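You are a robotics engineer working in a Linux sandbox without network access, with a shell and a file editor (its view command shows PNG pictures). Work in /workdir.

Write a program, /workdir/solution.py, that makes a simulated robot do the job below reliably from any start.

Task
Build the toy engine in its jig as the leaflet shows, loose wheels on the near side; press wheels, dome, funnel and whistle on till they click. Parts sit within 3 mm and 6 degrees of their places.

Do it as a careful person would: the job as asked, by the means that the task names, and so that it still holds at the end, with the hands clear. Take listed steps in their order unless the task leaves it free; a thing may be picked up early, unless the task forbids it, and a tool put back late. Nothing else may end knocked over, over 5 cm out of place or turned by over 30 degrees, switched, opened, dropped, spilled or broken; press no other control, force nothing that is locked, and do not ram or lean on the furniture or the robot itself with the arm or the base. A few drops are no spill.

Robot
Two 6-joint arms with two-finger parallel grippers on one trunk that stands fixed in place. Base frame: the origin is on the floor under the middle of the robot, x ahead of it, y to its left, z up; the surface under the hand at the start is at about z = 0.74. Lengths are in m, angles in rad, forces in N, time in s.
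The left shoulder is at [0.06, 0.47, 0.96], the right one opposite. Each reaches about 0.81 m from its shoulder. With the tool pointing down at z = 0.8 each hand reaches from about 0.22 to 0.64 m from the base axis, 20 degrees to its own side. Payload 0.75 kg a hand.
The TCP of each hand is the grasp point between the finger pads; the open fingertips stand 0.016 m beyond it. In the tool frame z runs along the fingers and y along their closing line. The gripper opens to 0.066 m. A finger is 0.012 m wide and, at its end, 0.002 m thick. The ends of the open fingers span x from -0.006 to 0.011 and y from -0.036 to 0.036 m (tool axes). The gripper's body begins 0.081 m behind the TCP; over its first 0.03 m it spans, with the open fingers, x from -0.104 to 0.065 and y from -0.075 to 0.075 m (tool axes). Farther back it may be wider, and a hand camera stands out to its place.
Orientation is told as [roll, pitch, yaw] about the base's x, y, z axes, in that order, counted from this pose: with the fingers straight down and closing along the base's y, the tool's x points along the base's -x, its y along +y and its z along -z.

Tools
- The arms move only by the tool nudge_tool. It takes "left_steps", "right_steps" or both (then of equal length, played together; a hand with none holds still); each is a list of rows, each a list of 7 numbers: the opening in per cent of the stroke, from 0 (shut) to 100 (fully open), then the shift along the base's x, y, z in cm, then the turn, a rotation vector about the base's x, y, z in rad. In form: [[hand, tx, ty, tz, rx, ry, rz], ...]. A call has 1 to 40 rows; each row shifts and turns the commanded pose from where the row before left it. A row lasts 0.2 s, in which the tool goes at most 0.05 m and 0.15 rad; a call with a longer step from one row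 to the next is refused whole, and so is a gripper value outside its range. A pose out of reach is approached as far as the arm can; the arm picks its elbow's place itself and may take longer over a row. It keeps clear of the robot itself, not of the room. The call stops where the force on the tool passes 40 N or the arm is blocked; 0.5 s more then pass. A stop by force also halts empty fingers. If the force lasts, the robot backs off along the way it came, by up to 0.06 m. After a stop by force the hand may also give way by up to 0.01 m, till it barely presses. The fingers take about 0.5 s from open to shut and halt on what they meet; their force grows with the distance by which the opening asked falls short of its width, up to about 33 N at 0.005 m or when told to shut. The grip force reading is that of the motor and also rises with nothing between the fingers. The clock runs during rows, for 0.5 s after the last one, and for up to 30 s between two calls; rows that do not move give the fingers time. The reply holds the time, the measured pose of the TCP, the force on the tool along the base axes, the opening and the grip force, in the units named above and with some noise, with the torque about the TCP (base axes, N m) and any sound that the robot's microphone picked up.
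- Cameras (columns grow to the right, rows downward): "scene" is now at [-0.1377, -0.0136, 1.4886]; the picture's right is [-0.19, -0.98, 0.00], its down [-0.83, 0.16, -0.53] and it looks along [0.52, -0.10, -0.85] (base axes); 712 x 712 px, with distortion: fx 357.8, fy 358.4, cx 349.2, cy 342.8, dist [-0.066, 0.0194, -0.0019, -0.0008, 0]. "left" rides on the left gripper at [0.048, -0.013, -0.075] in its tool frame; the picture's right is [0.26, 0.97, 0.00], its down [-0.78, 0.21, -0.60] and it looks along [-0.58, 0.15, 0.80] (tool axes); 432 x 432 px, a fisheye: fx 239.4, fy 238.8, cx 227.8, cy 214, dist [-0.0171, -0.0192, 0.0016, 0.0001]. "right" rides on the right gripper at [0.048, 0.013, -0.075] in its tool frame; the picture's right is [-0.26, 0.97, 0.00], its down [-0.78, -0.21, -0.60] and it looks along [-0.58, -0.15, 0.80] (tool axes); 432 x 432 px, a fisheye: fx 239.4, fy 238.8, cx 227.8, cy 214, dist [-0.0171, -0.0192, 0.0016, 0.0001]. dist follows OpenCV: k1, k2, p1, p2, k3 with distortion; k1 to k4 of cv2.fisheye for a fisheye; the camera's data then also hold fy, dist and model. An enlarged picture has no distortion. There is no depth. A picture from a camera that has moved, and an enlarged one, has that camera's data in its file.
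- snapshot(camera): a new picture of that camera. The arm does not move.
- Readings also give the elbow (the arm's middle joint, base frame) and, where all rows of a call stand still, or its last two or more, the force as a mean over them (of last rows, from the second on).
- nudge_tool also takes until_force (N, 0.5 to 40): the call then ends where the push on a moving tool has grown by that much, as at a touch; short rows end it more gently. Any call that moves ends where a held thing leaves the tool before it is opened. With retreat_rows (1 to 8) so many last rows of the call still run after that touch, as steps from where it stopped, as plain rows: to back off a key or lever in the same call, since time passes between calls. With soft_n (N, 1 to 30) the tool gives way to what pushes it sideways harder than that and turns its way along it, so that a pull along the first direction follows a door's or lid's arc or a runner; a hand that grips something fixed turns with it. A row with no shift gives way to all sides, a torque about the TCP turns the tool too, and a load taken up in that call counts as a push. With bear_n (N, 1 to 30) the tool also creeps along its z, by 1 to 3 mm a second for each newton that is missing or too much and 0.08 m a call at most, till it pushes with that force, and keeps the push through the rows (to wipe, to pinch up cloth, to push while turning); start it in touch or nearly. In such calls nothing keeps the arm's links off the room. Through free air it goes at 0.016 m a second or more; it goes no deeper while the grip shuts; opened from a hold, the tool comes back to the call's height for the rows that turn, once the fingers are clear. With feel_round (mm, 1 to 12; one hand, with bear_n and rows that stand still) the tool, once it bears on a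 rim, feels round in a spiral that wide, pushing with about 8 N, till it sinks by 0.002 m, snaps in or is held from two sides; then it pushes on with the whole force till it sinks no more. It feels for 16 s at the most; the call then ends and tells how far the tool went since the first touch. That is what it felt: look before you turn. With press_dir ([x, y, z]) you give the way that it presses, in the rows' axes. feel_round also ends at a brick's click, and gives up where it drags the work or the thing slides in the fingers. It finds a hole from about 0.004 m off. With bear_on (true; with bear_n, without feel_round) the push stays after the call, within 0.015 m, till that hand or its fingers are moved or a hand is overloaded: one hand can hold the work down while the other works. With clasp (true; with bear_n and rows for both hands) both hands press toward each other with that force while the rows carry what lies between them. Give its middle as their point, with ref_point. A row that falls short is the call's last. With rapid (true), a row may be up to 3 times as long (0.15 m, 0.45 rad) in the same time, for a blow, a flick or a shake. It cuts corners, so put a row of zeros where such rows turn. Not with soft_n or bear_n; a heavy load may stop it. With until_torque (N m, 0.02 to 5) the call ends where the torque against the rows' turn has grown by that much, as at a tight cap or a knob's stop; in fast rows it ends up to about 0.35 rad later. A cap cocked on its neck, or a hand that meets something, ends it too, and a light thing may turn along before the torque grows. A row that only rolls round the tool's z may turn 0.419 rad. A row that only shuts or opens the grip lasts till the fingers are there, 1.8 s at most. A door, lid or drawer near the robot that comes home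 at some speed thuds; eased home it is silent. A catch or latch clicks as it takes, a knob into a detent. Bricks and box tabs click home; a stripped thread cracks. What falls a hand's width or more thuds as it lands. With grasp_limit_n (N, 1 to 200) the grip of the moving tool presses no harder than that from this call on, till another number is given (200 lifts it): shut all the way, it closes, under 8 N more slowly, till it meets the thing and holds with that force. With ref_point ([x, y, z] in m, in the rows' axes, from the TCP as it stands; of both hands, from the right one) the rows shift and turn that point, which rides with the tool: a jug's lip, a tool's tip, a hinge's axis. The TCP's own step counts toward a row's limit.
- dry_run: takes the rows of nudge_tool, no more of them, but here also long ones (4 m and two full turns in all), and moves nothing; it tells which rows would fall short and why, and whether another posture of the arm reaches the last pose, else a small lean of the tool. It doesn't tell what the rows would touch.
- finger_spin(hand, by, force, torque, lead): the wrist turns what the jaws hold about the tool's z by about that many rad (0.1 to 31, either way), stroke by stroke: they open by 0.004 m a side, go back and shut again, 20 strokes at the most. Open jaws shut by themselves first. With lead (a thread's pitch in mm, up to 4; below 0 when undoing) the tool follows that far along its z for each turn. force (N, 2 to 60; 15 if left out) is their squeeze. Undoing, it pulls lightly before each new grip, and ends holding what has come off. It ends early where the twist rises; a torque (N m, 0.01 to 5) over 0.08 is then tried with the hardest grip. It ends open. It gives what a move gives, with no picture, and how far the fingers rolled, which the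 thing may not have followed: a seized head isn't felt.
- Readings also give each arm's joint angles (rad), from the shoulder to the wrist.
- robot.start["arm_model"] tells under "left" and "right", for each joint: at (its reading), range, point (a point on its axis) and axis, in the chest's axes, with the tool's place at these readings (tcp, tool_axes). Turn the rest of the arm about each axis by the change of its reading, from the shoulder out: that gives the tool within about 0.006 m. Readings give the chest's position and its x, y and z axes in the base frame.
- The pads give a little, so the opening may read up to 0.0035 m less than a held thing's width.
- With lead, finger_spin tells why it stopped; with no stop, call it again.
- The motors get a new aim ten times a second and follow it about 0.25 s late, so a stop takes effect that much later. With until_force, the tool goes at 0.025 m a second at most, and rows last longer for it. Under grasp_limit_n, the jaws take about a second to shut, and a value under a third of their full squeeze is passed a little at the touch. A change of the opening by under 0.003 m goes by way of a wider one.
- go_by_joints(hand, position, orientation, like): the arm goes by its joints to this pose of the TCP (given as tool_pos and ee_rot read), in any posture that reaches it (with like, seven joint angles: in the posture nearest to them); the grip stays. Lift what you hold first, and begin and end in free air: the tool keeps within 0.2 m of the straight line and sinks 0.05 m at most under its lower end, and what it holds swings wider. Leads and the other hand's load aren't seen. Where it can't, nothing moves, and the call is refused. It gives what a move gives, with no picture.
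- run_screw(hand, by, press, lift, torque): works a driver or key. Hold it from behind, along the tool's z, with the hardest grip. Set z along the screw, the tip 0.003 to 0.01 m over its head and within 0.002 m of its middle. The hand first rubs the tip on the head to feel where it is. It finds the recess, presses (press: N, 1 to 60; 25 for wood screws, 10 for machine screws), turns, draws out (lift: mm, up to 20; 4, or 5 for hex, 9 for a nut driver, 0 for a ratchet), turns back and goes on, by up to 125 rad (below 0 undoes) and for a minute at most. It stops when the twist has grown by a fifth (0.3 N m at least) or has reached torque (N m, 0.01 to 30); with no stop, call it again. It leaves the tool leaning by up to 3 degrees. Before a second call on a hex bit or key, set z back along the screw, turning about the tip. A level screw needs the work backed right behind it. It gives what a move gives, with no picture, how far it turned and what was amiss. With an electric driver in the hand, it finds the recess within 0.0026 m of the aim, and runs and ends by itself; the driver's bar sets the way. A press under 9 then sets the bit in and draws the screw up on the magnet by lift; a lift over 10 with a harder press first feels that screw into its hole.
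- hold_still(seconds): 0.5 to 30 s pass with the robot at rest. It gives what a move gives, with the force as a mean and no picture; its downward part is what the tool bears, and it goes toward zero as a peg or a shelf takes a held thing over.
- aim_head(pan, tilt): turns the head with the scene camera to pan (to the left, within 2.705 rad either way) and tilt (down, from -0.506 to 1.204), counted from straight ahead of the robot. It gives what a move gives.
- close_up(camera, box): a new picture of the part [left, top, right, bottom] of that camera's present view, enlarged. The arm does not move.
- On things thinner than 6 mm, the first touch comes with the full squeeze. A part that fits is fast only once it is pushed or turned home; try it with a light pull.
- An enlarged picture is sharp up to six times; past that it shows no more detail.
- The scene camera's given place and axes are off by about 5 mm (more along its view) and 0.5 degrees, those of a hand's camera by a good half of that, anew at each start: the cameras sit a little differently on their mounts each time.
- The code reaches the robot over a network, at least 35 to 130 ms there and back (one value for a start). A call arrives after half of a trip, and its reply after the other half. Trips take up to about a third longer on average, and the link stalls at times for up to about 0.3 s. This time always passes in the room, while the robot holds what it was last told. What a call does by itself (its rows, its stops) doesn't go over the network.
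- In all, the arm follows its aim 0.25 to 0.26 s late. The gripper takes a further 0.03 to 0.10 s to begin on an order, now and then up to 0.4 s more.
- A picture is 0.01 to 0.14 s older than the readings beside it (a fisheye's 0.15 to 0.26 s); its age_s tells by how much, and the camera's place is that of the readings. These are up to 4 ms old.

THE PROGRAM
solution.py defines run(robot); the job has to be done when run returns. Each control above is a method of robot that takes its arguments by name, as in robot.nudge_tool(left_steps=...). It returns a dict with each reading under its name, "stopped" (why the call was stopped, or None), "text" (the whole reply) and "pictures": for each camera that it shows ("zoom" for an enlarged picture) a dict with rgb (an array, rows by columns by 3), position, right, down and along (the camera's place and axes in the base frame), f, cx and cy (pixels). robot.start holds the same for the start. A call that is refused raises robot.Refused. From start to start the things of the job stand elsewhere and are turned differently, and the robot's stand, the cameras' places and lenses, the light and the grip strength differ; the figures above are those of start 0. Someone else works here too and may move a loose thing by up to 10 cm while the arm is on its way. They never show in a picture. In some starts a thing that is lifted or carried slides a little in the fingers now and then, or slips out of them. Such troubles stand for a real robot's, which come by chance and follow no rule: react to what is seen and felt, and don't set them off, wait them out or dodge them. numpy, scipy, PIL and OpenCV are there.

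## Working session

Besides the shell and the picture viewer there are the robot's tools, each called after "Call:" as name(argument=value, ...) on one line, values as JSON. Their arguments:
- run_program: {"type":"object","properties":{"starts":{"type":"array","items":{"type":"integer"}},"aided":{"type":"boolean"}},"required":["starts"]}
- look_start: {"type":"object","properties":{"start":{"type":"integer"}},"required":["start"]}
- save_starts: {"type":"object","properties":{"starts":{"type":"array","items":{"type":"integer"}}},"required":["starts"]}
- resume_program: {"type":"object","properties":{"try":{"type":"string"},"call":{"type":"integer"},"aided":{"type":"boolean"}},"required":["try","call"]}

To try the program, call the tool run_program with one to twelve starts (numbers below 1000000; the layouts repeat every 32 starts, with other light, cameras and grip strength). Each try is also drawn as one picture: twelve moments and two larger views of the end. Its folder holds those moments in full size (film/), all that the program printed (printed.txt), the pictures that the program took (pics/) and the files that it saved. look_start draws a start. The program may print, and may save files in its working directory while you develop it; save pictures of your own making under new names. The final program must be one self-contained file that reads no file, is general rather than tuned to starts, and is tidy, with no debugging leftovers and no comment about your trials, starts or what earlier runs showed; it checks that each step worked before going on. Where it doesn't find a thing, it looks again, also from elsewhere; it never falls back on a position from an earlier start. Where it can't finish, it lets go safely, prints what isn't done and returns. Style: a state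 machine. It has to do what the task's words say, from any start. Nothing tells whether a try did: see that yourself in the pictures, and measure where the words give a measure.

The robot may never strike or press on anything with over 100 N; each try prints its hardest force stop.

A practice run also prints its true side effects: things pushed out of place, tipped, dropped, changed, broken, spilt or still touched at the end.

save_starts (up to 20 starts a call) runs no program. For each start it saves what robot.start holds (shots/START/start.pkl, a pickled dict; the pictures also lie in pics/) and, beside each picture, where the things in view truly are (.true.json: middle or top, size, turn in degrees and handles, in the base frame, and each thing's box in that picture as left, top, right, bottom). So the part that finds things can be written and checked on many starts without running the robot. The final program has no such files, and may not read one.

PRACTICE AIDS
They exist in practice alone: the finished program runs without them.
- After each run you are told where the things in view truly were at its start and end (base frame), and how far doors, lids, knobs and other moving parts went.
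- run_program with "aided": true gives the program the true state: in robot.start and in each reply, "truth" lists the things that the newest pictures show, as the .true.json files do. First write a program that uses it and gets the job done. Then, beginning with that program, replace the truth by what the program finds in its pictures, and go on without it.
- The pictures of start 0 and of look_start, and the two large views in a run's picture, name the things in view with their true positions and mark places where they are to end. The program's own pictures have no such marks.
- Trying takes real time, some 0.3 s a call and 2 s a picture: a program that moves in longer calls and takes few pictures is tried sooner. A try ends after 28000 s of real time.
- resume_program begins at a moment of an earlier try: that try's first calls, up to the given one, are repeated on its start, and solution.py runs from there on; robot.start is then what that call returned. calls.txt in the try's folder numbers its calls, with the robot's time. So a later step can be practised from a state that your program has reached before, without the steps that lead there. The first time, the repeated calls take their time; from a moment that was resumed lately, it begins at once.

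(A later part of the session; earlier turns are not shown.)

```bash
cd /workdir && ls -la . src dev runs && cat src/a_math.py src/b_shape.py
```

```text
.:
total 48
drwxr-xr-x  9 agent agent 4096 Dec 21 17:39 .
drwxr-xr-x 22 root  root  4096 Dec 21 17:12 ..
drwxr-xr-x  2 agent agent 4096 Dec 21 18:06 dev
drwxr-xr-x  2 agent agent 4096 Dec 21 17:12 pics
drwxr-xr-x 14 agent agent 4096 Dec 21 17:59 runs
drwxr-xr-x 18 agent agent 4096 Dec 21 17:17 shots
-rw-r--r--  1 agent agent 5475 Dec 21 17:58 solution.py
drwxr-xr-x  2 agent agent 4096 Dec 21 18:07 src
drwxr-xr-x  3 agent agent 4096 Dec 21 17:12 start0
drwxr-xr-x  2 agent agent 4096 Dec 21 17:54 tmp

dev:
total 96
drwxr-xr-x 2 agent agent 4096 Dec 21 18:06 .
drwxr-xr-x 9 agent agent 4096 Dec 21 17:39 ..
-rw-r--r-- 1 agent agent 4073 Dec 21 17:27 base0.py
-rw-r--r-- 1 agent agent  722 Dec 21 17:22 e1.py
-rw-r--r-- 1 agent agent  893 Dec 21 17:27 e2.py
-rw-r--r-- 1 agent agent 1592 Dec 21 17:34 e3.py
-rw-r--r-- 1 agent agent 1402 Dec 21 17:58 e4.py
-rw-r--r-- 1 agent agent 2696 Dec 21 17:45 fitjig.py
-rw-r--r-- 1 agent agent 1077 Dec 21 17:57 fr.py
-rw-r--r-- 1 agent agent 1155 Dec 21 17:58 fr2.py
-rw-r--r-- 1 agent agent 1418 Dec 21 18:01 fr3.py
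-rw-r--r-- 1 agent agent 1279 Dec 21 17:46 kin.py
-rw-r--r-- 1 agent agent 3337 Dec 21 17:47 kin2.py
-rw-r--r-- 1 agent agent 1209 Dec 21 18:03 kin3.py
-rw-r--r-- 1 agent agent  965 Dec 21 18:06 lib.py
-rw-r--r-- 1 agent agent 5309 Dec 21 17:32 meas.py
-rw-r--r-- 1 agent agent 1781 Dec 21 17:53 mfing.py
-rw-r--r-- 1 agent agent 1875 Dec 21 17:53 mfing2.py
-rw-r--r-- 1 agent agent 1672 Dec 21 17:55 mfing3.py
-rw-r--r-- 1 agent agent 1219 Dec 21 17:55 mfing4.py
-rw-r--r-- 1 agent agent 1920 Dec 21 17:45 mjig.py
-rw-r--r-- 1 agent agent  760 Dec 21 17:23 mont.py
-rw-r--r-- 1 agent agent 3191 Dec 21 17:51 mparts.py

runs:
total 56
drwxr-xr-x 14 agent agent 4096 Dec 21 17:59 .
drwxr-xr-x  9 agent agent 4096 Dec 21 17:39 ..
drwxr-xr-x  4 agent agent 4096 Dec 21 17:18 002_start0
drwxr-xr-x  3 agent agent 4096 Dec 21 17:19 003_start1
drwxr-xr-x  4 agent agent 4096 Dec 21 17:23 004_start0
drwxr-xr-x  4 agent agent 4096 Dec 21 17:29 005_start0
drwxr-xr-x  4 agent agent 4096 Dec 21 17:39 006_start0
drwxr-xr-x  4 agent agent 4096 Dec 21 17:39 006_start1
drwxr-xr-x  4 agent agent 4096 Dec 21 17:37 006_start10
drwxr-xr-x  4 agent agent 4096 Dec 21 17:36 006_start2
drwxr-xr-x  4 agent agent 4096 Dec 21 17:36 006_start5
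drwxr-xr-x  4 agent agent 4096 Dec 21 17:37 006_start8
drwxr-xr-x  4 agent agent 4096 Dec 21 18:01 007_start0
drwxr-xr-x  4 agent agent 4096 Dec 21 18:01 007_start1

src:
total 56
drwxr-xr-x 2 agent agent  4096 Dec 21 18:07 .
drwxr-xr-x 9 agent agent  4096 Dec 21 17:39 ..
-rw-r--r-- 1 agent agent  2259 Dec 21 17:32 a_math.py
-rw-r--r-- 1 agent agent  6055 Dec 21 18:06 b_shape.py
-rw-r--r-- 1 agent agent  7211 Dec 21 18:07 c_parts.py
-rw-r--r-- 1 agent agent 14655 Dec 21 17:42 d_vision.py
-rw-r--r-- 1 agent agent 11614 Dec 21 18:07 e_arm.py
"""Builds the wooden toy engine in its jig, in the order of the leaflet.

The head camera finds the jig and the parts. Every grasp and every fitting is then steered by the
camera on the hand, which matches the outlines of the jig, the parts and its own fingers.
Lengths are in metres unless a table says millimetres; poses are 4 x 4 matrices.
"""
import itertools

import cv2
import numpy as np
from scipy.spatial import ConvexHull

MM = 1e-3
DEG = np.pi / 180
X, Y, Z = np.eye(3)
HANDS = ("left", "right")


# ----------------------------------------------------------------------------- poses

def unit(v):
    v = np.asarray(v, float)
    return v / np.maximum(np.linalg.norm(v, axis=-1, keepdims=True), 1e-12)


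def rot(vector):
    return cv2.Rodrigues(np.asarray(vector, float))[0]


def rotvec(matrix):
    sine = 0.5 * np.array([matrix[2, 1] - matrix[1, 2], matrix[0, 2] - matrix[2, 0], matrix[1, 0] - matrix[0, 1]])
    angle = np.arctan2(np.linalg.norm(sine), 0.5 * (np.trace(matrix) - 1))
    if angle > 3.1:
        return cv2.Rodrigues(np.ascontiguousarray(matrix))[0].ravel()
    return unit(sine) * angle


def turn_between(a, b):
    """The shortest rotation vector that takes direction a to direction b."""
    axis = np.cross(a, b)
    return unit(axis) * np.arctan2(np.linalg.norm(axis), np.dot(a, b))


def pose(position=(0, 0, 0), rotation=None):
    out = np.eye(4)
    out[:3, 3] = position
    if rotation is not None:
        out[:3, :3] = rotation
    return out


def inv(p):
    return pose(-p[:3, :3].T @ p[:3, 3], p[:3, :3].T)


def apply(p, points):
    return np.asarray(points) @ p[:3, :3].T + p[:3, 3]


def shifted(p, shift):
    return pose(p[:3, 3] + shift, p[:3, :3])


def motion(step, pivot):
    """The rigid motion that turns by step[3:] about the pivot and then shifts by step[:3]."""
    turn = rot(step[3:])
    return pose(pivot - turn @ pivot + step[:3], turn)


def difference(a, b):
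    """The shift and rotation vector that lead from pose b to pose a."""
    return np.r_[a[:3, 3] - b[:3, 3], rotvec(a[:3, :3] @ b[:3, :3].T)]


def stepped(p, step):
    return motion(step, p[:3, 3]) @ p


def norm(v):
    return float(np.linalg.norm(v))


def wrap(angle):
    return (angle + np.pi) % (2 * np.pi) - np.pi


# ----------------------------------------------------------------------------- shapes

SMOOTH, RIDGE, VALLEY = range(3)


class Shape:
    """Edges for matching with a picture, and convex solids for hiding and for collisions.

    The building methods take millimetres."""

    def __init__(self):
        self.ends, self.normals, self.kinds = np.zeros((0, 2, 3)), np.zeros((0, 2, 3)), np.zeros(0, int)
        self.solids, self.corners = [], []

    def mesh(self, vertices, faces):
        vertices = np.asarray(vertices, float) * MM
        sides, rows = {}, []
        for face in faces:
            loop = vertices[face]
            normal = np.cross(loop - loop[0], np.roll(loop, -1, 0) - loop[0]).sum(0)
            if norm(normal) > 1e-12:
                for a, b in zip(face, face[1:] + face[:1]):
                    sides[a, b] = unit(normal)
        for (a, b), left in sides.items():
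            right = sides.get((b, a))
            if a < b and right is not None and left @ right < 0.9999:
                convex = np.cross(left, right) @ (vertices[b] - vertices[a]) > 0
                if left @ right < 0.9:
                    rows.append((a, b, left, right, RIDGE if convex else VALLEY))
                elif convex:
                    rows.append((a, b, left, right, SMOOTH))
        self.ends = np.r_[self.ends, [vertices[[r[0], r[1]]] for r in rows]]
        self.normals = np.r_[self.normals, [r[2:4] for r in rows]]
        self.kinds = np.r_[self.kinds, [r[4] for r in rows]]
        return self

    def solid(self, points):
        points = np.asarray(points, float).reshape(-1, 3) * MM
        hull = ConvexHull(points)
        self.solids.append(np.unique(hull.equations.round(6), axis=0))
        self.corners.append(points[hull.vertices])
        return self

    def box(self, x, y, z):
        return self.solid(list(itertools.product(x, y, z)))

    def keep_edges(self, kept):
        self.ends, self.normals, self.kinds = self.ends[kept], self.normals[kept], self.kinds[kept]

    def loft(self, rings, solid=True):
        """Joins rings of points, each counter-clockwise as seen from the last one."""
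        n = len(rings[0])
        faces = [list(range(n))[::-1], [(len(rings) - 1) * n + i for i in range(n)]]
        for k, i in itertools.product(range(len(rings) - 1), range(n)):
            faces.append([k * n + i, k * n + (i + 1) % n, (k + 1) * n + (i + 1) % n, (k + 1) * n + i])
        self.mesh(np.concatenate(rings), faces)
        return self.solid(rings) if solid else self

    def slab(self, x, y, z, corner=0.0, bevel=0.0):
        """A box over the given ranges, with cut upright corners and bevelled top and bottom edges."""
        def ring(height, inset):
            (x0, x1), (y0, y1) = (x[0] + inset, x[1] - inset), (y[0] + inset, y[1] - inset)
            c = corner - 0.586 * inset
            if corner == 0:
                return np.array([(x0, y0, height), (x1, y0, height), (x1, y1, height), (x0, y1, height)])
            return np.array([(a, b, height) for a, b in ((x0 + c, y0), (x1 - c, y0), (x1, y0 + c), (x1, y1 - c),
                                                         (x1 - c, y1), (x0 + c, y1), (x0, y1 - c), (x0, y0 + c))])
        levels = [(z[0], bevel), (z[0] + bevel, 0), (z[1] - bevel, 0), (z[1], bevel)] if bevel else zip(z, (0, 0))
        return self.loft([ring(*level) for level in levels])

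    def prism(self, outline, x, solid=True):
        """An outline in (y, z), counter-clockwise, drawn out over a range of x."""
        return self.loft([np.array([(end, a, b) for a, b in outline]) for end in x], solid)

    def lathe(self, profile, at=(0, 0), pieces=None):
        """A profile of (radius, z) from the bottom up; pieces are the index ranges of its convex parts."""
        self.loft([circle(radius, height, at, 36) for radius, height in profile], solid=False)
        for first, last in pieces or [(0, len(profile) - 1)]:
            self.solid([circle(radius, height, at, 16) for radius, height in profile[first:last + 1]])
        return self

    def mark(self, loop, normal):
        """A closed line on a flat face: the rim of a hole or of a painted spot."""
        loop = np.asarray(loop, float) * MM
        self.ends = np.r_[self.ends, np.stack([loop, np.roll(loop, -1, 0)], 1)]
        self.normals = np.r_[self.normals, np.tile(normal, (len(loop), 2, 1))]
        self.kinds = np.r_[self.kinds, [RIDGE] * len(loop)]
        return self

    def holes(self, radius, places, bottom, top):
        for at in places:
            self.mark(circle(radius, top, at), Z).mark(circle(radius, bottom, at), -Z)
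        return self


def circle(radius, height, at=(0, 0), count=24):
    angles = np.arange(count) * 2 * np.pi / count
    return np.c_[at[0] + radius * np.cos(angles), at[1] + radius * np.sin(angles), np.full(count, height)]


class Body:
    """A shape at a pose."""

    def __init__(self, shape, place, colour=None):
        self.shape, self.pose, self.colour = shape, place, colour

    def hides(self, eye, points, skin=0.25 * MM):
        """Which of the points the body hides from the eye."""
        back = inv(self.pose)
        eye, points = apply(back, eye), apply(back, points)
        rays = points - eye
        directions, hidden = unit(rays), np.zeros(len(points), bool)
        for planes, corners in zip(self.shape.solids, self.shape.corners):
            centre = corners.mean(0)
            miss = np.linalg.norm(np.cross(directions, centre - eye), axis=1)
            near = np.flatnonzero(~hidden & (miss < np.linalg.norm(corners - centre, axis=1).max()))
            if len(near):
                height = planes[:, :3] @ eye + planes[:, 3] + skin
                slope = rays[near] @ planes[:, :3].T
                crossing = -height / np.where(np.abs(slope) < 1e-12, 1e-12, slope)
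                enter = np.where(slope < 0, crossing, 0).max(1)
                leave = np.where(slope >= 0, crossing, 1).min(1)
                hidden[near] = np.maximum(enter, 0) < np.minimum(leave, 1)
        return hidden
```

```bash
cd /workdir && cat src/c_parts.py src/d_vision.py
```

```text
# ----------------------------------------------------------------------------- the engine's parts

TABLE = 0.74
SLOTS = (52, 0, -52)
AXLE_HEIGHT = 31


def jig_shape():
    """The jig with the chassis in it. The engine runs along y, with the tall peg at the plus end."""
    outline = [(-119, 20), (119, 20), (119, 36), (102, 36), (102, 55.8)]
    for y in SLOTS:
        outline += [(y + 8, 55.8), (y + 8, 37), (y + 5.5, 37), (y + 5.5, 26),
                    (y - 5.5, 26), (y - 5.5, 37), (y - 8, 37), (y - 8, 55.8)]
    shape = Shape().prism(outline + [(-102, 55.8), (-102, 36), (-119, 36)], (-20, 20), solid=False)
    shape.slab((-20, 20), (-119, 119), (0, 20)).box((-20, 20), (-119, 119), (20, 26))
    for lower, upper in (((-119, -57.5), (-102, -60)), ((-46.5, -5.5), (-44, -8)),
                         ((5.5, 46.5), (8, 44)), ((57.5, 119), (60, 102))):
        shape.box((-20, 20), lower, (25, 36)).box((-20, 20), upper, (35, 55.8))
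    for y, top in ((78, 152), (26, 95.8), (-26, 120.4), (-78, 120.4)):
        shape.lathe([(5, 55), (5, top - 2.2), (3.5, top)], (0, y))
    for end in (1, -1):
        shape.lathe([(3.9, 35), (3.9, 48.6), (2.6, 50.6)], (0, end * 110.5))
        shape.slab((-30.2, 30.2), sorted((end * 120, end * 150)), (0, 29)).mark(circle(3, 29.3, (0, end * 135)), Z)
        for side in (1, -1):
            shape.slab(sorted((side * 21, side * 30.2)), sorted((end * 95, end * 118.8)), (0, 29))
    return shape


def drum_shape(length, holes):
    """A lying cylinder, flat at the top and the bottom."""
    angles = np.linspace(-1, 1, 9) * np.arcsin(22 / 25)
    side = 25 * np.c_[np.cos(angles), np.sin(angles)]
    return Shape().prism(np.r_[side, -side] + (0, 22), (-length / 2, length / 2)).holes(5.5, holes, 0, 44)


def cab_shape():
    shape = Shape().slab((-26, 26), (-26, 26), (0, 66), corner=2).holes(5.5, [(0, 0)], 0, 66)
    window = circle(11.2, 26, (0, 46.5))[:, [2, 0, 1]]
    for quarter in range(4):
        turn = rot(Z * quarter * np.pi / 2)
        shape.mark(window @ turn.T, turn @ X)
    return shape


def wheel_shape():
    return Shape().lathe([(20, 0), (22, 2), (22, 10), (20, 12)])


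class Kind:
    """A kind of part, as it stands upright on the origin.

    turns: in how many turns about z it looks the same (0 for round parts); flips: whether also upside down.
    grips: (point between the pads, closing direction, width, how far the fingertips pass the point), in mm."""

    def __init__(self, name, pieces, turns, flips, grips):
        self.name, self.pieces, self.round, self.flips = name, pieces, turns == 0, flips
        self.colour = pieces[0][1]
        self.corners = np.concatenate([corners for shape, _ in pieces for corners in shape.corners])
        self.height = self.corners[:, 2].max()
        self.middle = Z * self.height / 2
        self.turns = turns or 24
        self.symmetries = [pose(rotation=rot(Z * 2 * np.pi * k / self.turns)) for k in range(self.turns)]
        if flips:
            self.symmetries += [turn @ pose(Z * self.height, rot(X * np.pi)) for turn in self.symmetries]
        self.grips = [(np.array(point) * MM, closing, width * MM, depth * MM) for point, closing, width, depth in grips]

    def bodies(self, place):
        return [Body(shape, place, colour) for shape, colour in self.pieces]


AXLE = Kind("axle", [(wheel_shape(), "red"),
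                     (Shape().lathe([(5, 11), (5, 54), (4, 54.01), (4, 64), (3, 66)], pieces=[(0, 1), (2, 4)]), "wood")],
            0, False, [((0, 0, 45), Y, 10, 5), ((0, 0, 60.5), Y, 8, 4)])
WHEEL = Kind("wheel", [(wheel_shape().holes(9.5, [(0, 0)], 0, 12).holes(5, [(0, 0)], 0, 12), "red")],
             0, True, [((0, 0, 6.5), Y, 44, 4), ((0, 0, 8.5), Y, 44, 4)])
KEEPER = Kind("keeper", [(Shape().slab((-7.4, 7.4), (-19.8, 19.8), (0, 18.8), corner=0.6, bevel=0.6), "walnut")],
              2, True, [((0, 0, 13), Y, 40, 2), ((0, 0, 9), X, 15, 3)])
BEAM = Kind("buffer beam", [(Shape().slab((-8, 8), (-29, 29), (0, 19.6), corner=1.5).holes(4.4, [(0, 0)], 0, 19.6), "yellow")],
            2, True, [((0, 0, 10), Y, 58, 3), ((0, 0, 10), X, 16, 3)])
PLATE = Kind("footplate", [(Shape().slab((-120, 120), (-29, 29), (0, 10), corner=3)
                            .holes(5.5, [(x, 0) for x in (-78, -26, 26, 78)], 0, 10), "walnut")],
             2, True, [((0, 0, 5.5), Y, 58, 3), ((0, 0, 7.5), Y, 58, 3)])
BOILER = Kind("boiler", [(drum_shape(102, [(-26, 0), (26, 0)]), "green")], 2, True, [((0, 0, 22), Y, 50, 10)])
SMOKEBOX = Kind("smokebox", [(drum_shape(52, [(0, 0)]), "black")], 2, True,
                [((0, 0, 22), Y, 50, 10), ((0, 0, 26), X, 52, 3)])
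CAB = Kind("cab", [(cab_shape(), "blue")], 4, False, [((0, 0, 46), Y, 52, 3)])
ROOF = Kind("roof", [(Shape().lathe([(29, 0), (29, 6), (12, 10)]).holes(5.5, [(0, 0)], 0, 10), "white")],
            0, False, [((0, 0, 4.5), Y, 58, 3), ((0, 0, 6.5), Y, 58, 3)])
WHISTLE = Kind("whistle", [(Shape().lathe([(9.8, 0), (9.8, 13), (5, 15), (5, 19), (7.5, 21), (7.5, 22), (3, 27)],
                                          pieces=[(0, 2), (3, 6)]), "red")],
               0, False, [((0, 0, 7), Y, 20, 4), ((0, 0, 9), Y, 20, 4)])
DOME = Kind("dome", [(Shape().lathe([(14, 0), (14, 12), (13.2, 15.5), (11.6, 18.7), (9.2, 21.4), (5, 23.4), (1, 24)]), "yellow")],
            0, False, [((0, 0, 7), Y, 28, 4), ((0, 0, 9), Y, 28, 4)])
FUNNEL = Kind("funnel", [(Shape().lathe([(11.5, 0), (11.2, 11), (10, 24), (16.8, 38), (16.8, 42)],
                                        pieces=[(0, 2), (2, 4)]), "black")],
              0, False, [((0, 0, 39), Y, 34, 5)])
KINDS = (AXLE, WHEEL, KEEPER, BEAM, PLATE, BOILER, SMOKEBOX, CAB, ROOF, WHISTLE, DOME, FUNNEL)

JIG = jig_shape()
LEAFLET = Shape().loft([np.array([(lean, -210, z), (back, -210, z), (back, 210, z), (lean, 210, z)])
                        for lean, back, z in ((0, 170, 0), (160, 170, 255))])
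STAND = Shape().box((-400, 185), (-700, 700), (600, 840))


# ----------------------------------------------------------------------------- the hand's shape

FULL_GAP = 0.066
PAD_MIDDLE, FINGERTIP = 3.4 * MM, 15.5 * MM


def finger_shape(side):
    """One finger, with the end of its pad at y = 0. The pads lean together toward the tips."""
    levels = [(-74, -22, 18, 8, 31), (-50, -27, 29, 6.5, 30), (-30, -18.7, 17.4, 4.84, 22.2), (15.5, -1.6, 8.5, 0, 1.45)]
    rings = [np.array([(x0, side * y0, z), (x1, side * y0, z), (x1, side * y1, z), (x0, side * y1, z)])[::side]
             for z, x0, x1, y0, y1 in levels]
    shape = Shape().loft(rings[2:])
    shape.keep_edges(shape.ends[:, :, 2].max(1) > 0)
    return shape.solid(rings[1:3]).solid(rings[:2])


def palm_shape():
    """The rail, the two camera housings and the wrist."""
    shape = Shape().box((-24, 22), (-75, 75), (-103, -73)).box((20, 66), (-25, 25), (-94, -72))
    shape.solid([(x, y, z) for y in (-23, 23) for x, z in ((-20, -100), (-63, -112), (-103, -95), (-113, -118), (-74, -138), (-20, -138))])
    return shape.box((-24, 24), (-34, 34), (-230, -100))


FINGERS = {side: finger_shape(side) for side in (1, -1)}
PALM = palm_shape()


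def finger_bodies(tool, gap):
    return [Body(shape, tool @ pose(Y * side * gap / 2), "black") for side, shape in FINGERS.items()]


# ----------------------------------------------------------------------------- pictures

# Typical colours of each material, lit and in shade, in a picture whose mat has the colour MAT.
MAT = np.array([100.0, 110.0, 106.0])
PALETTE = {
    "mat": [(100, 110, 106), (88, 106, 108), (114, 116, 108), (62, 70, 68), (135, 145, 142), (44, 49, 46)],
    "wood": [(228, 175, 125), (212, 190, 148), (185, 160, 120), (150, 105, 65), (110, 90, 58), (235, 208, 185)],
    "walnut": [(108, 64, 44), (66, 36, 18), (130, 90, 75)],
    "red": [(205, 60, 50), (140, 25, 15), (225, 95, 85)],
    "yellow": [(230, 185, 75), (170, 120, 5), (225, 175, 40)],
    "green": [(48, 128, 65), (12, 75, 30), (80, 160, 95)],
    "blue": [(25, 75, 145), (5, 45, 90), (75, 125, 200)],
    "white": [(225, 224, 228), (175, 175, 178)],
    "black": [(40, 37, 46), (14, 13, 16), (75, 73, 90)],
}
COLOURS = list(PALETTE)


def tone(rgb):
    """Colour coordinates in which shade counts for little."""
    total = rgb.sum(-1) + 45
    return np.stack([(rgb[..., 0] - rgb[..., 1]) / total, (rgb[..., 1] - rgb[..., 2]) / total,
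                     0.075 * np.log(total)], -1).astype(np.float32)


def colour_table():
    """The chance of each material for every colour on a grid of 64 levels a channel."""
    levels = np.arange(64) ** 2 / 11.0
    tones = tone(np.stack(np.meshgrid(levels, levels, levels, indexing="ij"), -1)).reshape(-1, 3)
    gaps = np.stack([np.min([np.linalg.norm(tones - typical, axis=1) for typical in tone(np.array(PALETTE[name], float))], 0)
                     for name in COLOURS])
    weights = np.exp((gaps.min(0) - gaps) / 0.008)
    return (weights / weights.sum(0)).astype(np.float32)


COLOUR_TABLE = colour_table()


class View:
    """A picture with its lens and the pose at which its camera is believed to be."""

    def __init__(self, picture):
        left, _, right = np.linalg.svd(np.c_[picture["right"], picture["down"], picture["along"]])
        self.pose = pose(picture["position"], left @ right)
        self.image = cv2.GaussianBlur(np.asarray(picture["rgb"], np.float32), (0, 0), 0.7)
        self.size = np.array(self.image.shape[1::-1])
        self.focal = np.array([picture["f"], picture.get("fy", picture["f"])])
        self.centre = np.array([picture["cx"], picture["cy"]])
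        self.fisheye = picture.get("model") == "fisheye"
        self.dist = np.asarray(picture.get("dist", np.zeros(5)), float)
        self.mat, self.codes, self.chances = MAT, None, {}

    @property
    def eye(self):
        return self.pose[:3, 3]

    def project(self, points):
        x, y, z = np.moveaxis((np.asarray(points) - self.eye) @ self.pose[:3, :3], -1, 0)
        k = self.dist
        if self.fisheye:
            across = np.maximum(np.hypot(x, y), 1e-9)
            angle = np.arctan2(across, z)
            scale = angle * np.polyval([k[3], k[2], k[1], k[0], 1], np.minimum(angle, 1.5) ** 2) / across
            return np.stack([x * scale, y * scale], -1) * self.focal + self.centre
        a, b = x / np.maximum(z, 1e-3), y / np.maximum(z, 1e-3)
        r2 = a * a + b * b
        scale = 1 + k[0] * r2 + k[1] * r2 * r2
        return np.stack([a * scale + 2 * k[2] * a * b + k[3] * (r2 + 2 * a * a),
                         b * scale + k[2] * (r2 + 2 * b * b) + 2 * k[3] * a * b], -1) * self.focal + self.centre

    def shows(self, pixels, margin=4):
        inside = ((pixels > margin) & (pixels < self.size - 1 - margin)).all(-1)
        if self.fisheye:
            inside &= np.linalg.norm(pixels - self.centre, axis=-1) < 0.93 * self.focal[0]
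        return inside

    def balance(self, points, guess=None):
        """Takes the colour of the mat from points that mostly lie on it."""
        pixels = self.project(points)
        colours = sample(self.image, pixels[self.shows(pixels)])
        colours = colours[colours.sum(1) > 90]
        if guess is not None and len(colours):
            colours = colours[np.linalg.norm((tone(colours) - tone(guess)) * (1, 1, 0.6), axis=1) < 0.05]
        self.mat = np.median(colours, 0) if len(colours) > 30 else MAT if guess is None else guess
        self.codes, self.chances = None, {}

    def chance(self, colour, blur=0.0):
        """For each pixel, the chance that it shows this material."""
        if self.codes is None:
            levels = np.sqrt(self.image * (11 * MAT / self.mat).astype(np.float32)).round().clip(0, 63).astype(np.int32)
            self.codes = (levels[..., 0] * 64 + levels[..., 1]) * 64 + levels[..., 2]
        if (colour, blur) not in self.chances:
            self.chances[colour, blur] = (cv2.GaussianBlur(self.chance(colour), (0, 0), blur) if blur
                                          else COLOUR_TABLE[COLOURS.index(colour)][self.codes])
        return self.chances[colour, blur]


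def sample(image, pixels):
    """Reads an image between its pixels."""
    count = int(np.prod(pixels.shape[:-1]))
    flat = np.zeros((-(-max(count, 1) // 1024) * 1024, 2), np.float32)
    flat[:count] = pixels.reshape(-1, 2)
    values = cv2.remap(image, flat.reshape(-1, 1024, 2), None, cv2.INTER_LINEAR, borderMode=cv2.BORDER_REPLICATE)
    return values.reshape((-1,) + image.shape[2:])[:count].reshape(pixels.shape[:-1] + image.shape[2:])


class Outline:
    """The points on the edges of some bodies that a view should show."""

    def __init__(self, view, bodies, hiders, moved, spacing=4.0):
        self.view = view
        eye = apply(inv(moved), view.eye)
        points, tangents, outward, rim, colours = (np.concatenate(column) for column in
                                                   zip(*(self.trace(body, eye, moved, spacing) for body in bodies)))
        keep = view.shows(view.project(apply(moved, points)))
        for body in bodies:
            keep[keep] = ~body.hides(eye, points[keep])
        for body in hiders:
            keep[keep] = ~body.hides(view.eye, apply(moved, points[keep]), skin=-0.8 * MM)
        points, tangents, outward, rim, colours = (column[keep] for column in (points, tangents, outward, rim, colours))
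        beside = points + outward * (2.5 / view.focal[0]) * np.linalg.norm(points - eye, axis=1, keepdims=True)
        beyond = eye + unit(beside - eye) * 1.5
        for body, start, ends in [(b, eye, beyond) for b in bodies] + [(b, view.eye, apply(moved, beyond)) for b in hiders]:
            alike = rim & (colours == COLOURS.index(body.colour))
            if alike.any():
                rim[alike] = ~body.hides(start, ends[alike], skin=0)
        self.points, self.tangents, self.outward, self.rim, self.colours = points, tangents, outward, rim, colours

    def trace(self, body, eye, moved, spacing):
        """Points, directions and outward sides of the body's edges; rims are where it ends in the picture."""
        shape, turn = body.shape, body.pose[:3, :3]
        sight = apply(inv(body.pose), eye) - shape.ends.mean(1)
        facing = np.einsum("ekj,ej->ek", shape.normals, sight) > 0
        rim = (facing[:, 0] != facing[:, 1]) & (shape.kinds != VALLEY)
        edges = np.flatnonzero(rim | (facing.all(1) & (shape.kinds != SMOOTH)))
        ends = apply(body.pose, shape.ends[edges])
        lengths = np.linalg.norm(np.diff(self.view.project(apply(moved, ends)), axis=1)[:, 0], axis=1)
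        total = np.r_[0, np.cumsum(np.minimum(lengths, 600))]
        marks = np.arange(spacing / 2, total[-1], spacing)
        which = np.searchsorted(total, marks) - 1
        share = ((marks - total[which]) / np.diff(total)[which])[:, None]
        points = ends[which, 0] * (1 - share) + ends[which, 1] * share
        tangents = unit(ends[which, 1] - ends[which, 0])
        outward = unit(np.cross(tangents, eye - points))
        outward *= np.where((outward * (shape.normals[edges[which]].sum(1) @ turn.T)).sum(1) < 0, -1, 1)[:, None]
        return points, tangents, outward, rim[edges[which]], np.full(len(points), COLOURS.index(body.colour))

    def linearise(self, moved, pivot, spread):
        """Pixels, outward normals, and how the pixels move with each column of the spread."""
        points, turn = apply(moved, self.points), moved[:3, :3]
        pixels = self.view.project(points)
        slopes = np.stack([self.view.project(points + 1e-5 * axis) - pixels for axis in (X, Y, Z)], -1) / 1e-5
        along = unit(np.einsum("nij,nj->ni", slopes, self.tangents @ turn.T))
        normals = np.c_[along[:, 1], -along[:, 0]]
        normals *= np.sign(np.einsum("ni,nij,nj->n", normals, slopes, self.outward @ turn.T))[:, None]
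        speeds = spread[:3].T[None] + np.cross(spread[3:].T[None], (points - apply(moved, pivot))[:, None])
        return pixels, normals, np.einsum("nij,nkj->nik", slopes, speeds)

    def own_colour(self, pixels, blur=0.0, among=slice(None)):
        """The chance, at some pixels for each point, of that point's own material."""
        colours, out = self.colours[among], np.zeros(pixels.shape[:-1], np.float32)
        for colour in np.unique(colours):
            out[colours == colour] = sample(self.view.chance(COLOURS[colour], blur), pixels[colours == colour])
        return out

    def edges(self, pixels, normals, reach):
        """Where edges of the picture cross each normal, and how well each suits the point."""
        steps = np.arange(-reach - 3, reach + 3.1, 0.5)
        line = pixels[:, None] + normals[:, None] * steps[:, None]
        along = np.c_[-normals[:, 1], normals[:, 0]][:, None] * 1.5
        values = sum(sample(self.view.image, line + k * along) for k in (-1, 0, 1)) * (MAT / self.view.mat / 3)
        slope = np.linalg.norm(values[:, 6:-4] - values[:, 4:-6], axis=2)
        before, here, after = slope[:, :-2], slope[:, 1:-1], slope[:, 2:]
        peak = (here > before) & (here >= after) & (here > 2.5)
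        offsets = steps[6:-6] + np.where(peak, 0.25 * (before - after) / np.minimum(before - 2 * here + after, -1e-6), 0)
        own = self.own_colour(line)
        inside, outside = np.maximum(own[:, :-12], own[:, 3:-9]), np.minimum(own[:, 12:], own[:, 9:-3])
        suits = np.where(self.rim[:, None], 0.1 + 0.9 * (0.25 + 0.75 * inside) * (1 - outside),
                         0.1 + 0.4 * np.maximum(inside, outside))
        return offsets, np.where(peak, here / (here + 8), 0) * suits


class Match:
    """The rigid motion that lays the outlines of some bodies onto what the views show.

    The columns of spread are the likely motions about the pivot, one standard deviation each."""

    def __init__(self, views, bodies, hiders, pivot, spread):
        self.views, self.bodies, self.hiders = views, bodies, hiders
        self.pivot, self.spread = np.asarray(pivot, float), spread
        self.amounts = np.zeros(spread.shape[1])
        self.information = np.eye(spread.shape[1])
        self.score, self.count = 0.0, 0
        outlines = self.outlines()
        if sum(outline.rim.sum() for outline in outlines) >= 8:
            if self.search(outlines):
                outlines = self.outlines()
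            self.refine(outlines, 7, (3.0, 2.5, 2.0, 1.5))
            self.refine(self.outlines(), 4, (1.5, 1.2, 1.0, 0.8, 0.8))

    @property
    def motion(self):
        return motion(self.spread @ self.amounts, self.pivot)

    @property
    def covariance(self):
        return self.spread @ np.linalg.inv(self.information) @ self.spread.T

    def outlines(self):
        return [Outline(view, self.bodies, self.hiders, self.motion) for view in self.views]

    def search(self, outlines):
        """Tries many motions against the blurred colours, narrowing in on the best."""
        random, size = np.random.default_rng(0), len(self.amounts)
        doubt, searched = np.eye(size), False
        for _ in range(9):
            parts = []
            for outline in outlines:
                rims = np.flatnonzero(outline.rim)
                rims = rims[::len(rims) // 160 + 1]
                parts.append([outline, rims] + [column[rims] for column in outline.linearise(self.motion, self.pivot, self.spread)])
            width = np.median(np.concatenate([np.linalg.norm(part[4] @ doubt, axis=(1, 2)) for part in parts]))
            if width < 2.0:
                break
            blur = float(2 ** np.clip(np.floor(np.log2(width / 3)), 0, 3))
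            tries = random.standard_normal((900, size)) @ doubt.T * 1.2
            merit = -0.004 * ((self.amounts + tries) ** 2).sum(1)
            for outline, rims, pixels, normals, speeds in parts:
                at, step = pixels[:, None] + np.einsum("nik,tk->nti", speeds, tries), normals[:, None] * (1.5 + blur)
                contrast = outline.own_colour(at - step, blur, rims) - outline.own_colour(at + step, blur, rims)
                merit += contrast.sum(0) / sum(len(part[1]) for part in parts)
            best = tries[np.argsort(-merit)[:25]]
            centre = best[:8].mean(0)
            doubt = np.linalg.cholesky((best - centre).T @ (best - centre) / len(best) + 0.04 * doubt @ doubt.T)
            self.amounts, searched = self.amounts + centre, True
        return searched

    def refine(self, outlines, reach, widths):
        """Draws the outline to the nearest suitable edges, with a narrowing tolerance in pixels."""
        rows = []
        for outline in outlines:
            pixels, normals, speeds = outline.linearise(self.motion, self.pivot, self.spread)
            rows.append((np.einsum("ni,nik->nk", normals, speeds), *outline.edges(pixels, normals, reach), outline.rim))
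        slopes, offsets, strengths, rim = (np.concatenate(column) for column in zip(*rows))
        if not rim.any():
            return
        start = self.amounts
        for width in widths:
            misses = offsets - (slopes @ (self.amounts - start))[:, None]
            pulls = strengths * np.exp(-0.5 * (misses / width) ** 2)
            total = pulls.sum(1)
            weights = total / (total + 0.12) * np.where(rim, 1, 0.6)
            trust = weights / (0.5 * width) ** 2 / max(1, weights.sum() / 60)
            self.information = slopes.T @ (slopes * trust[:, None]) + np.eye(len(start))
            pull = slopes.T @ (trust * (pulls * misses).sum(1) / (total + 1e-9)) - self.amounts
            self.amounts = self.amounts + np.linalg.solve(self.information, pull)
        found = (strengths * np.exp(-0.5 * (misses / 1.2) ** 2)).max(1)
        self.score, self.count = float(np.minimum(found[rim] / 0.35, 1).mean()), int(rim.sum())


def spread_of(shift, turn):
    """Likely motions from standard deviations along and about the axes; zero rules a motion out."""
    sizes = np.r_[np.broadcast_to(shift, 3), np.broadcast_to(turn, 3)]
    return np.diag(sizes)[:, sizes > 0]
```

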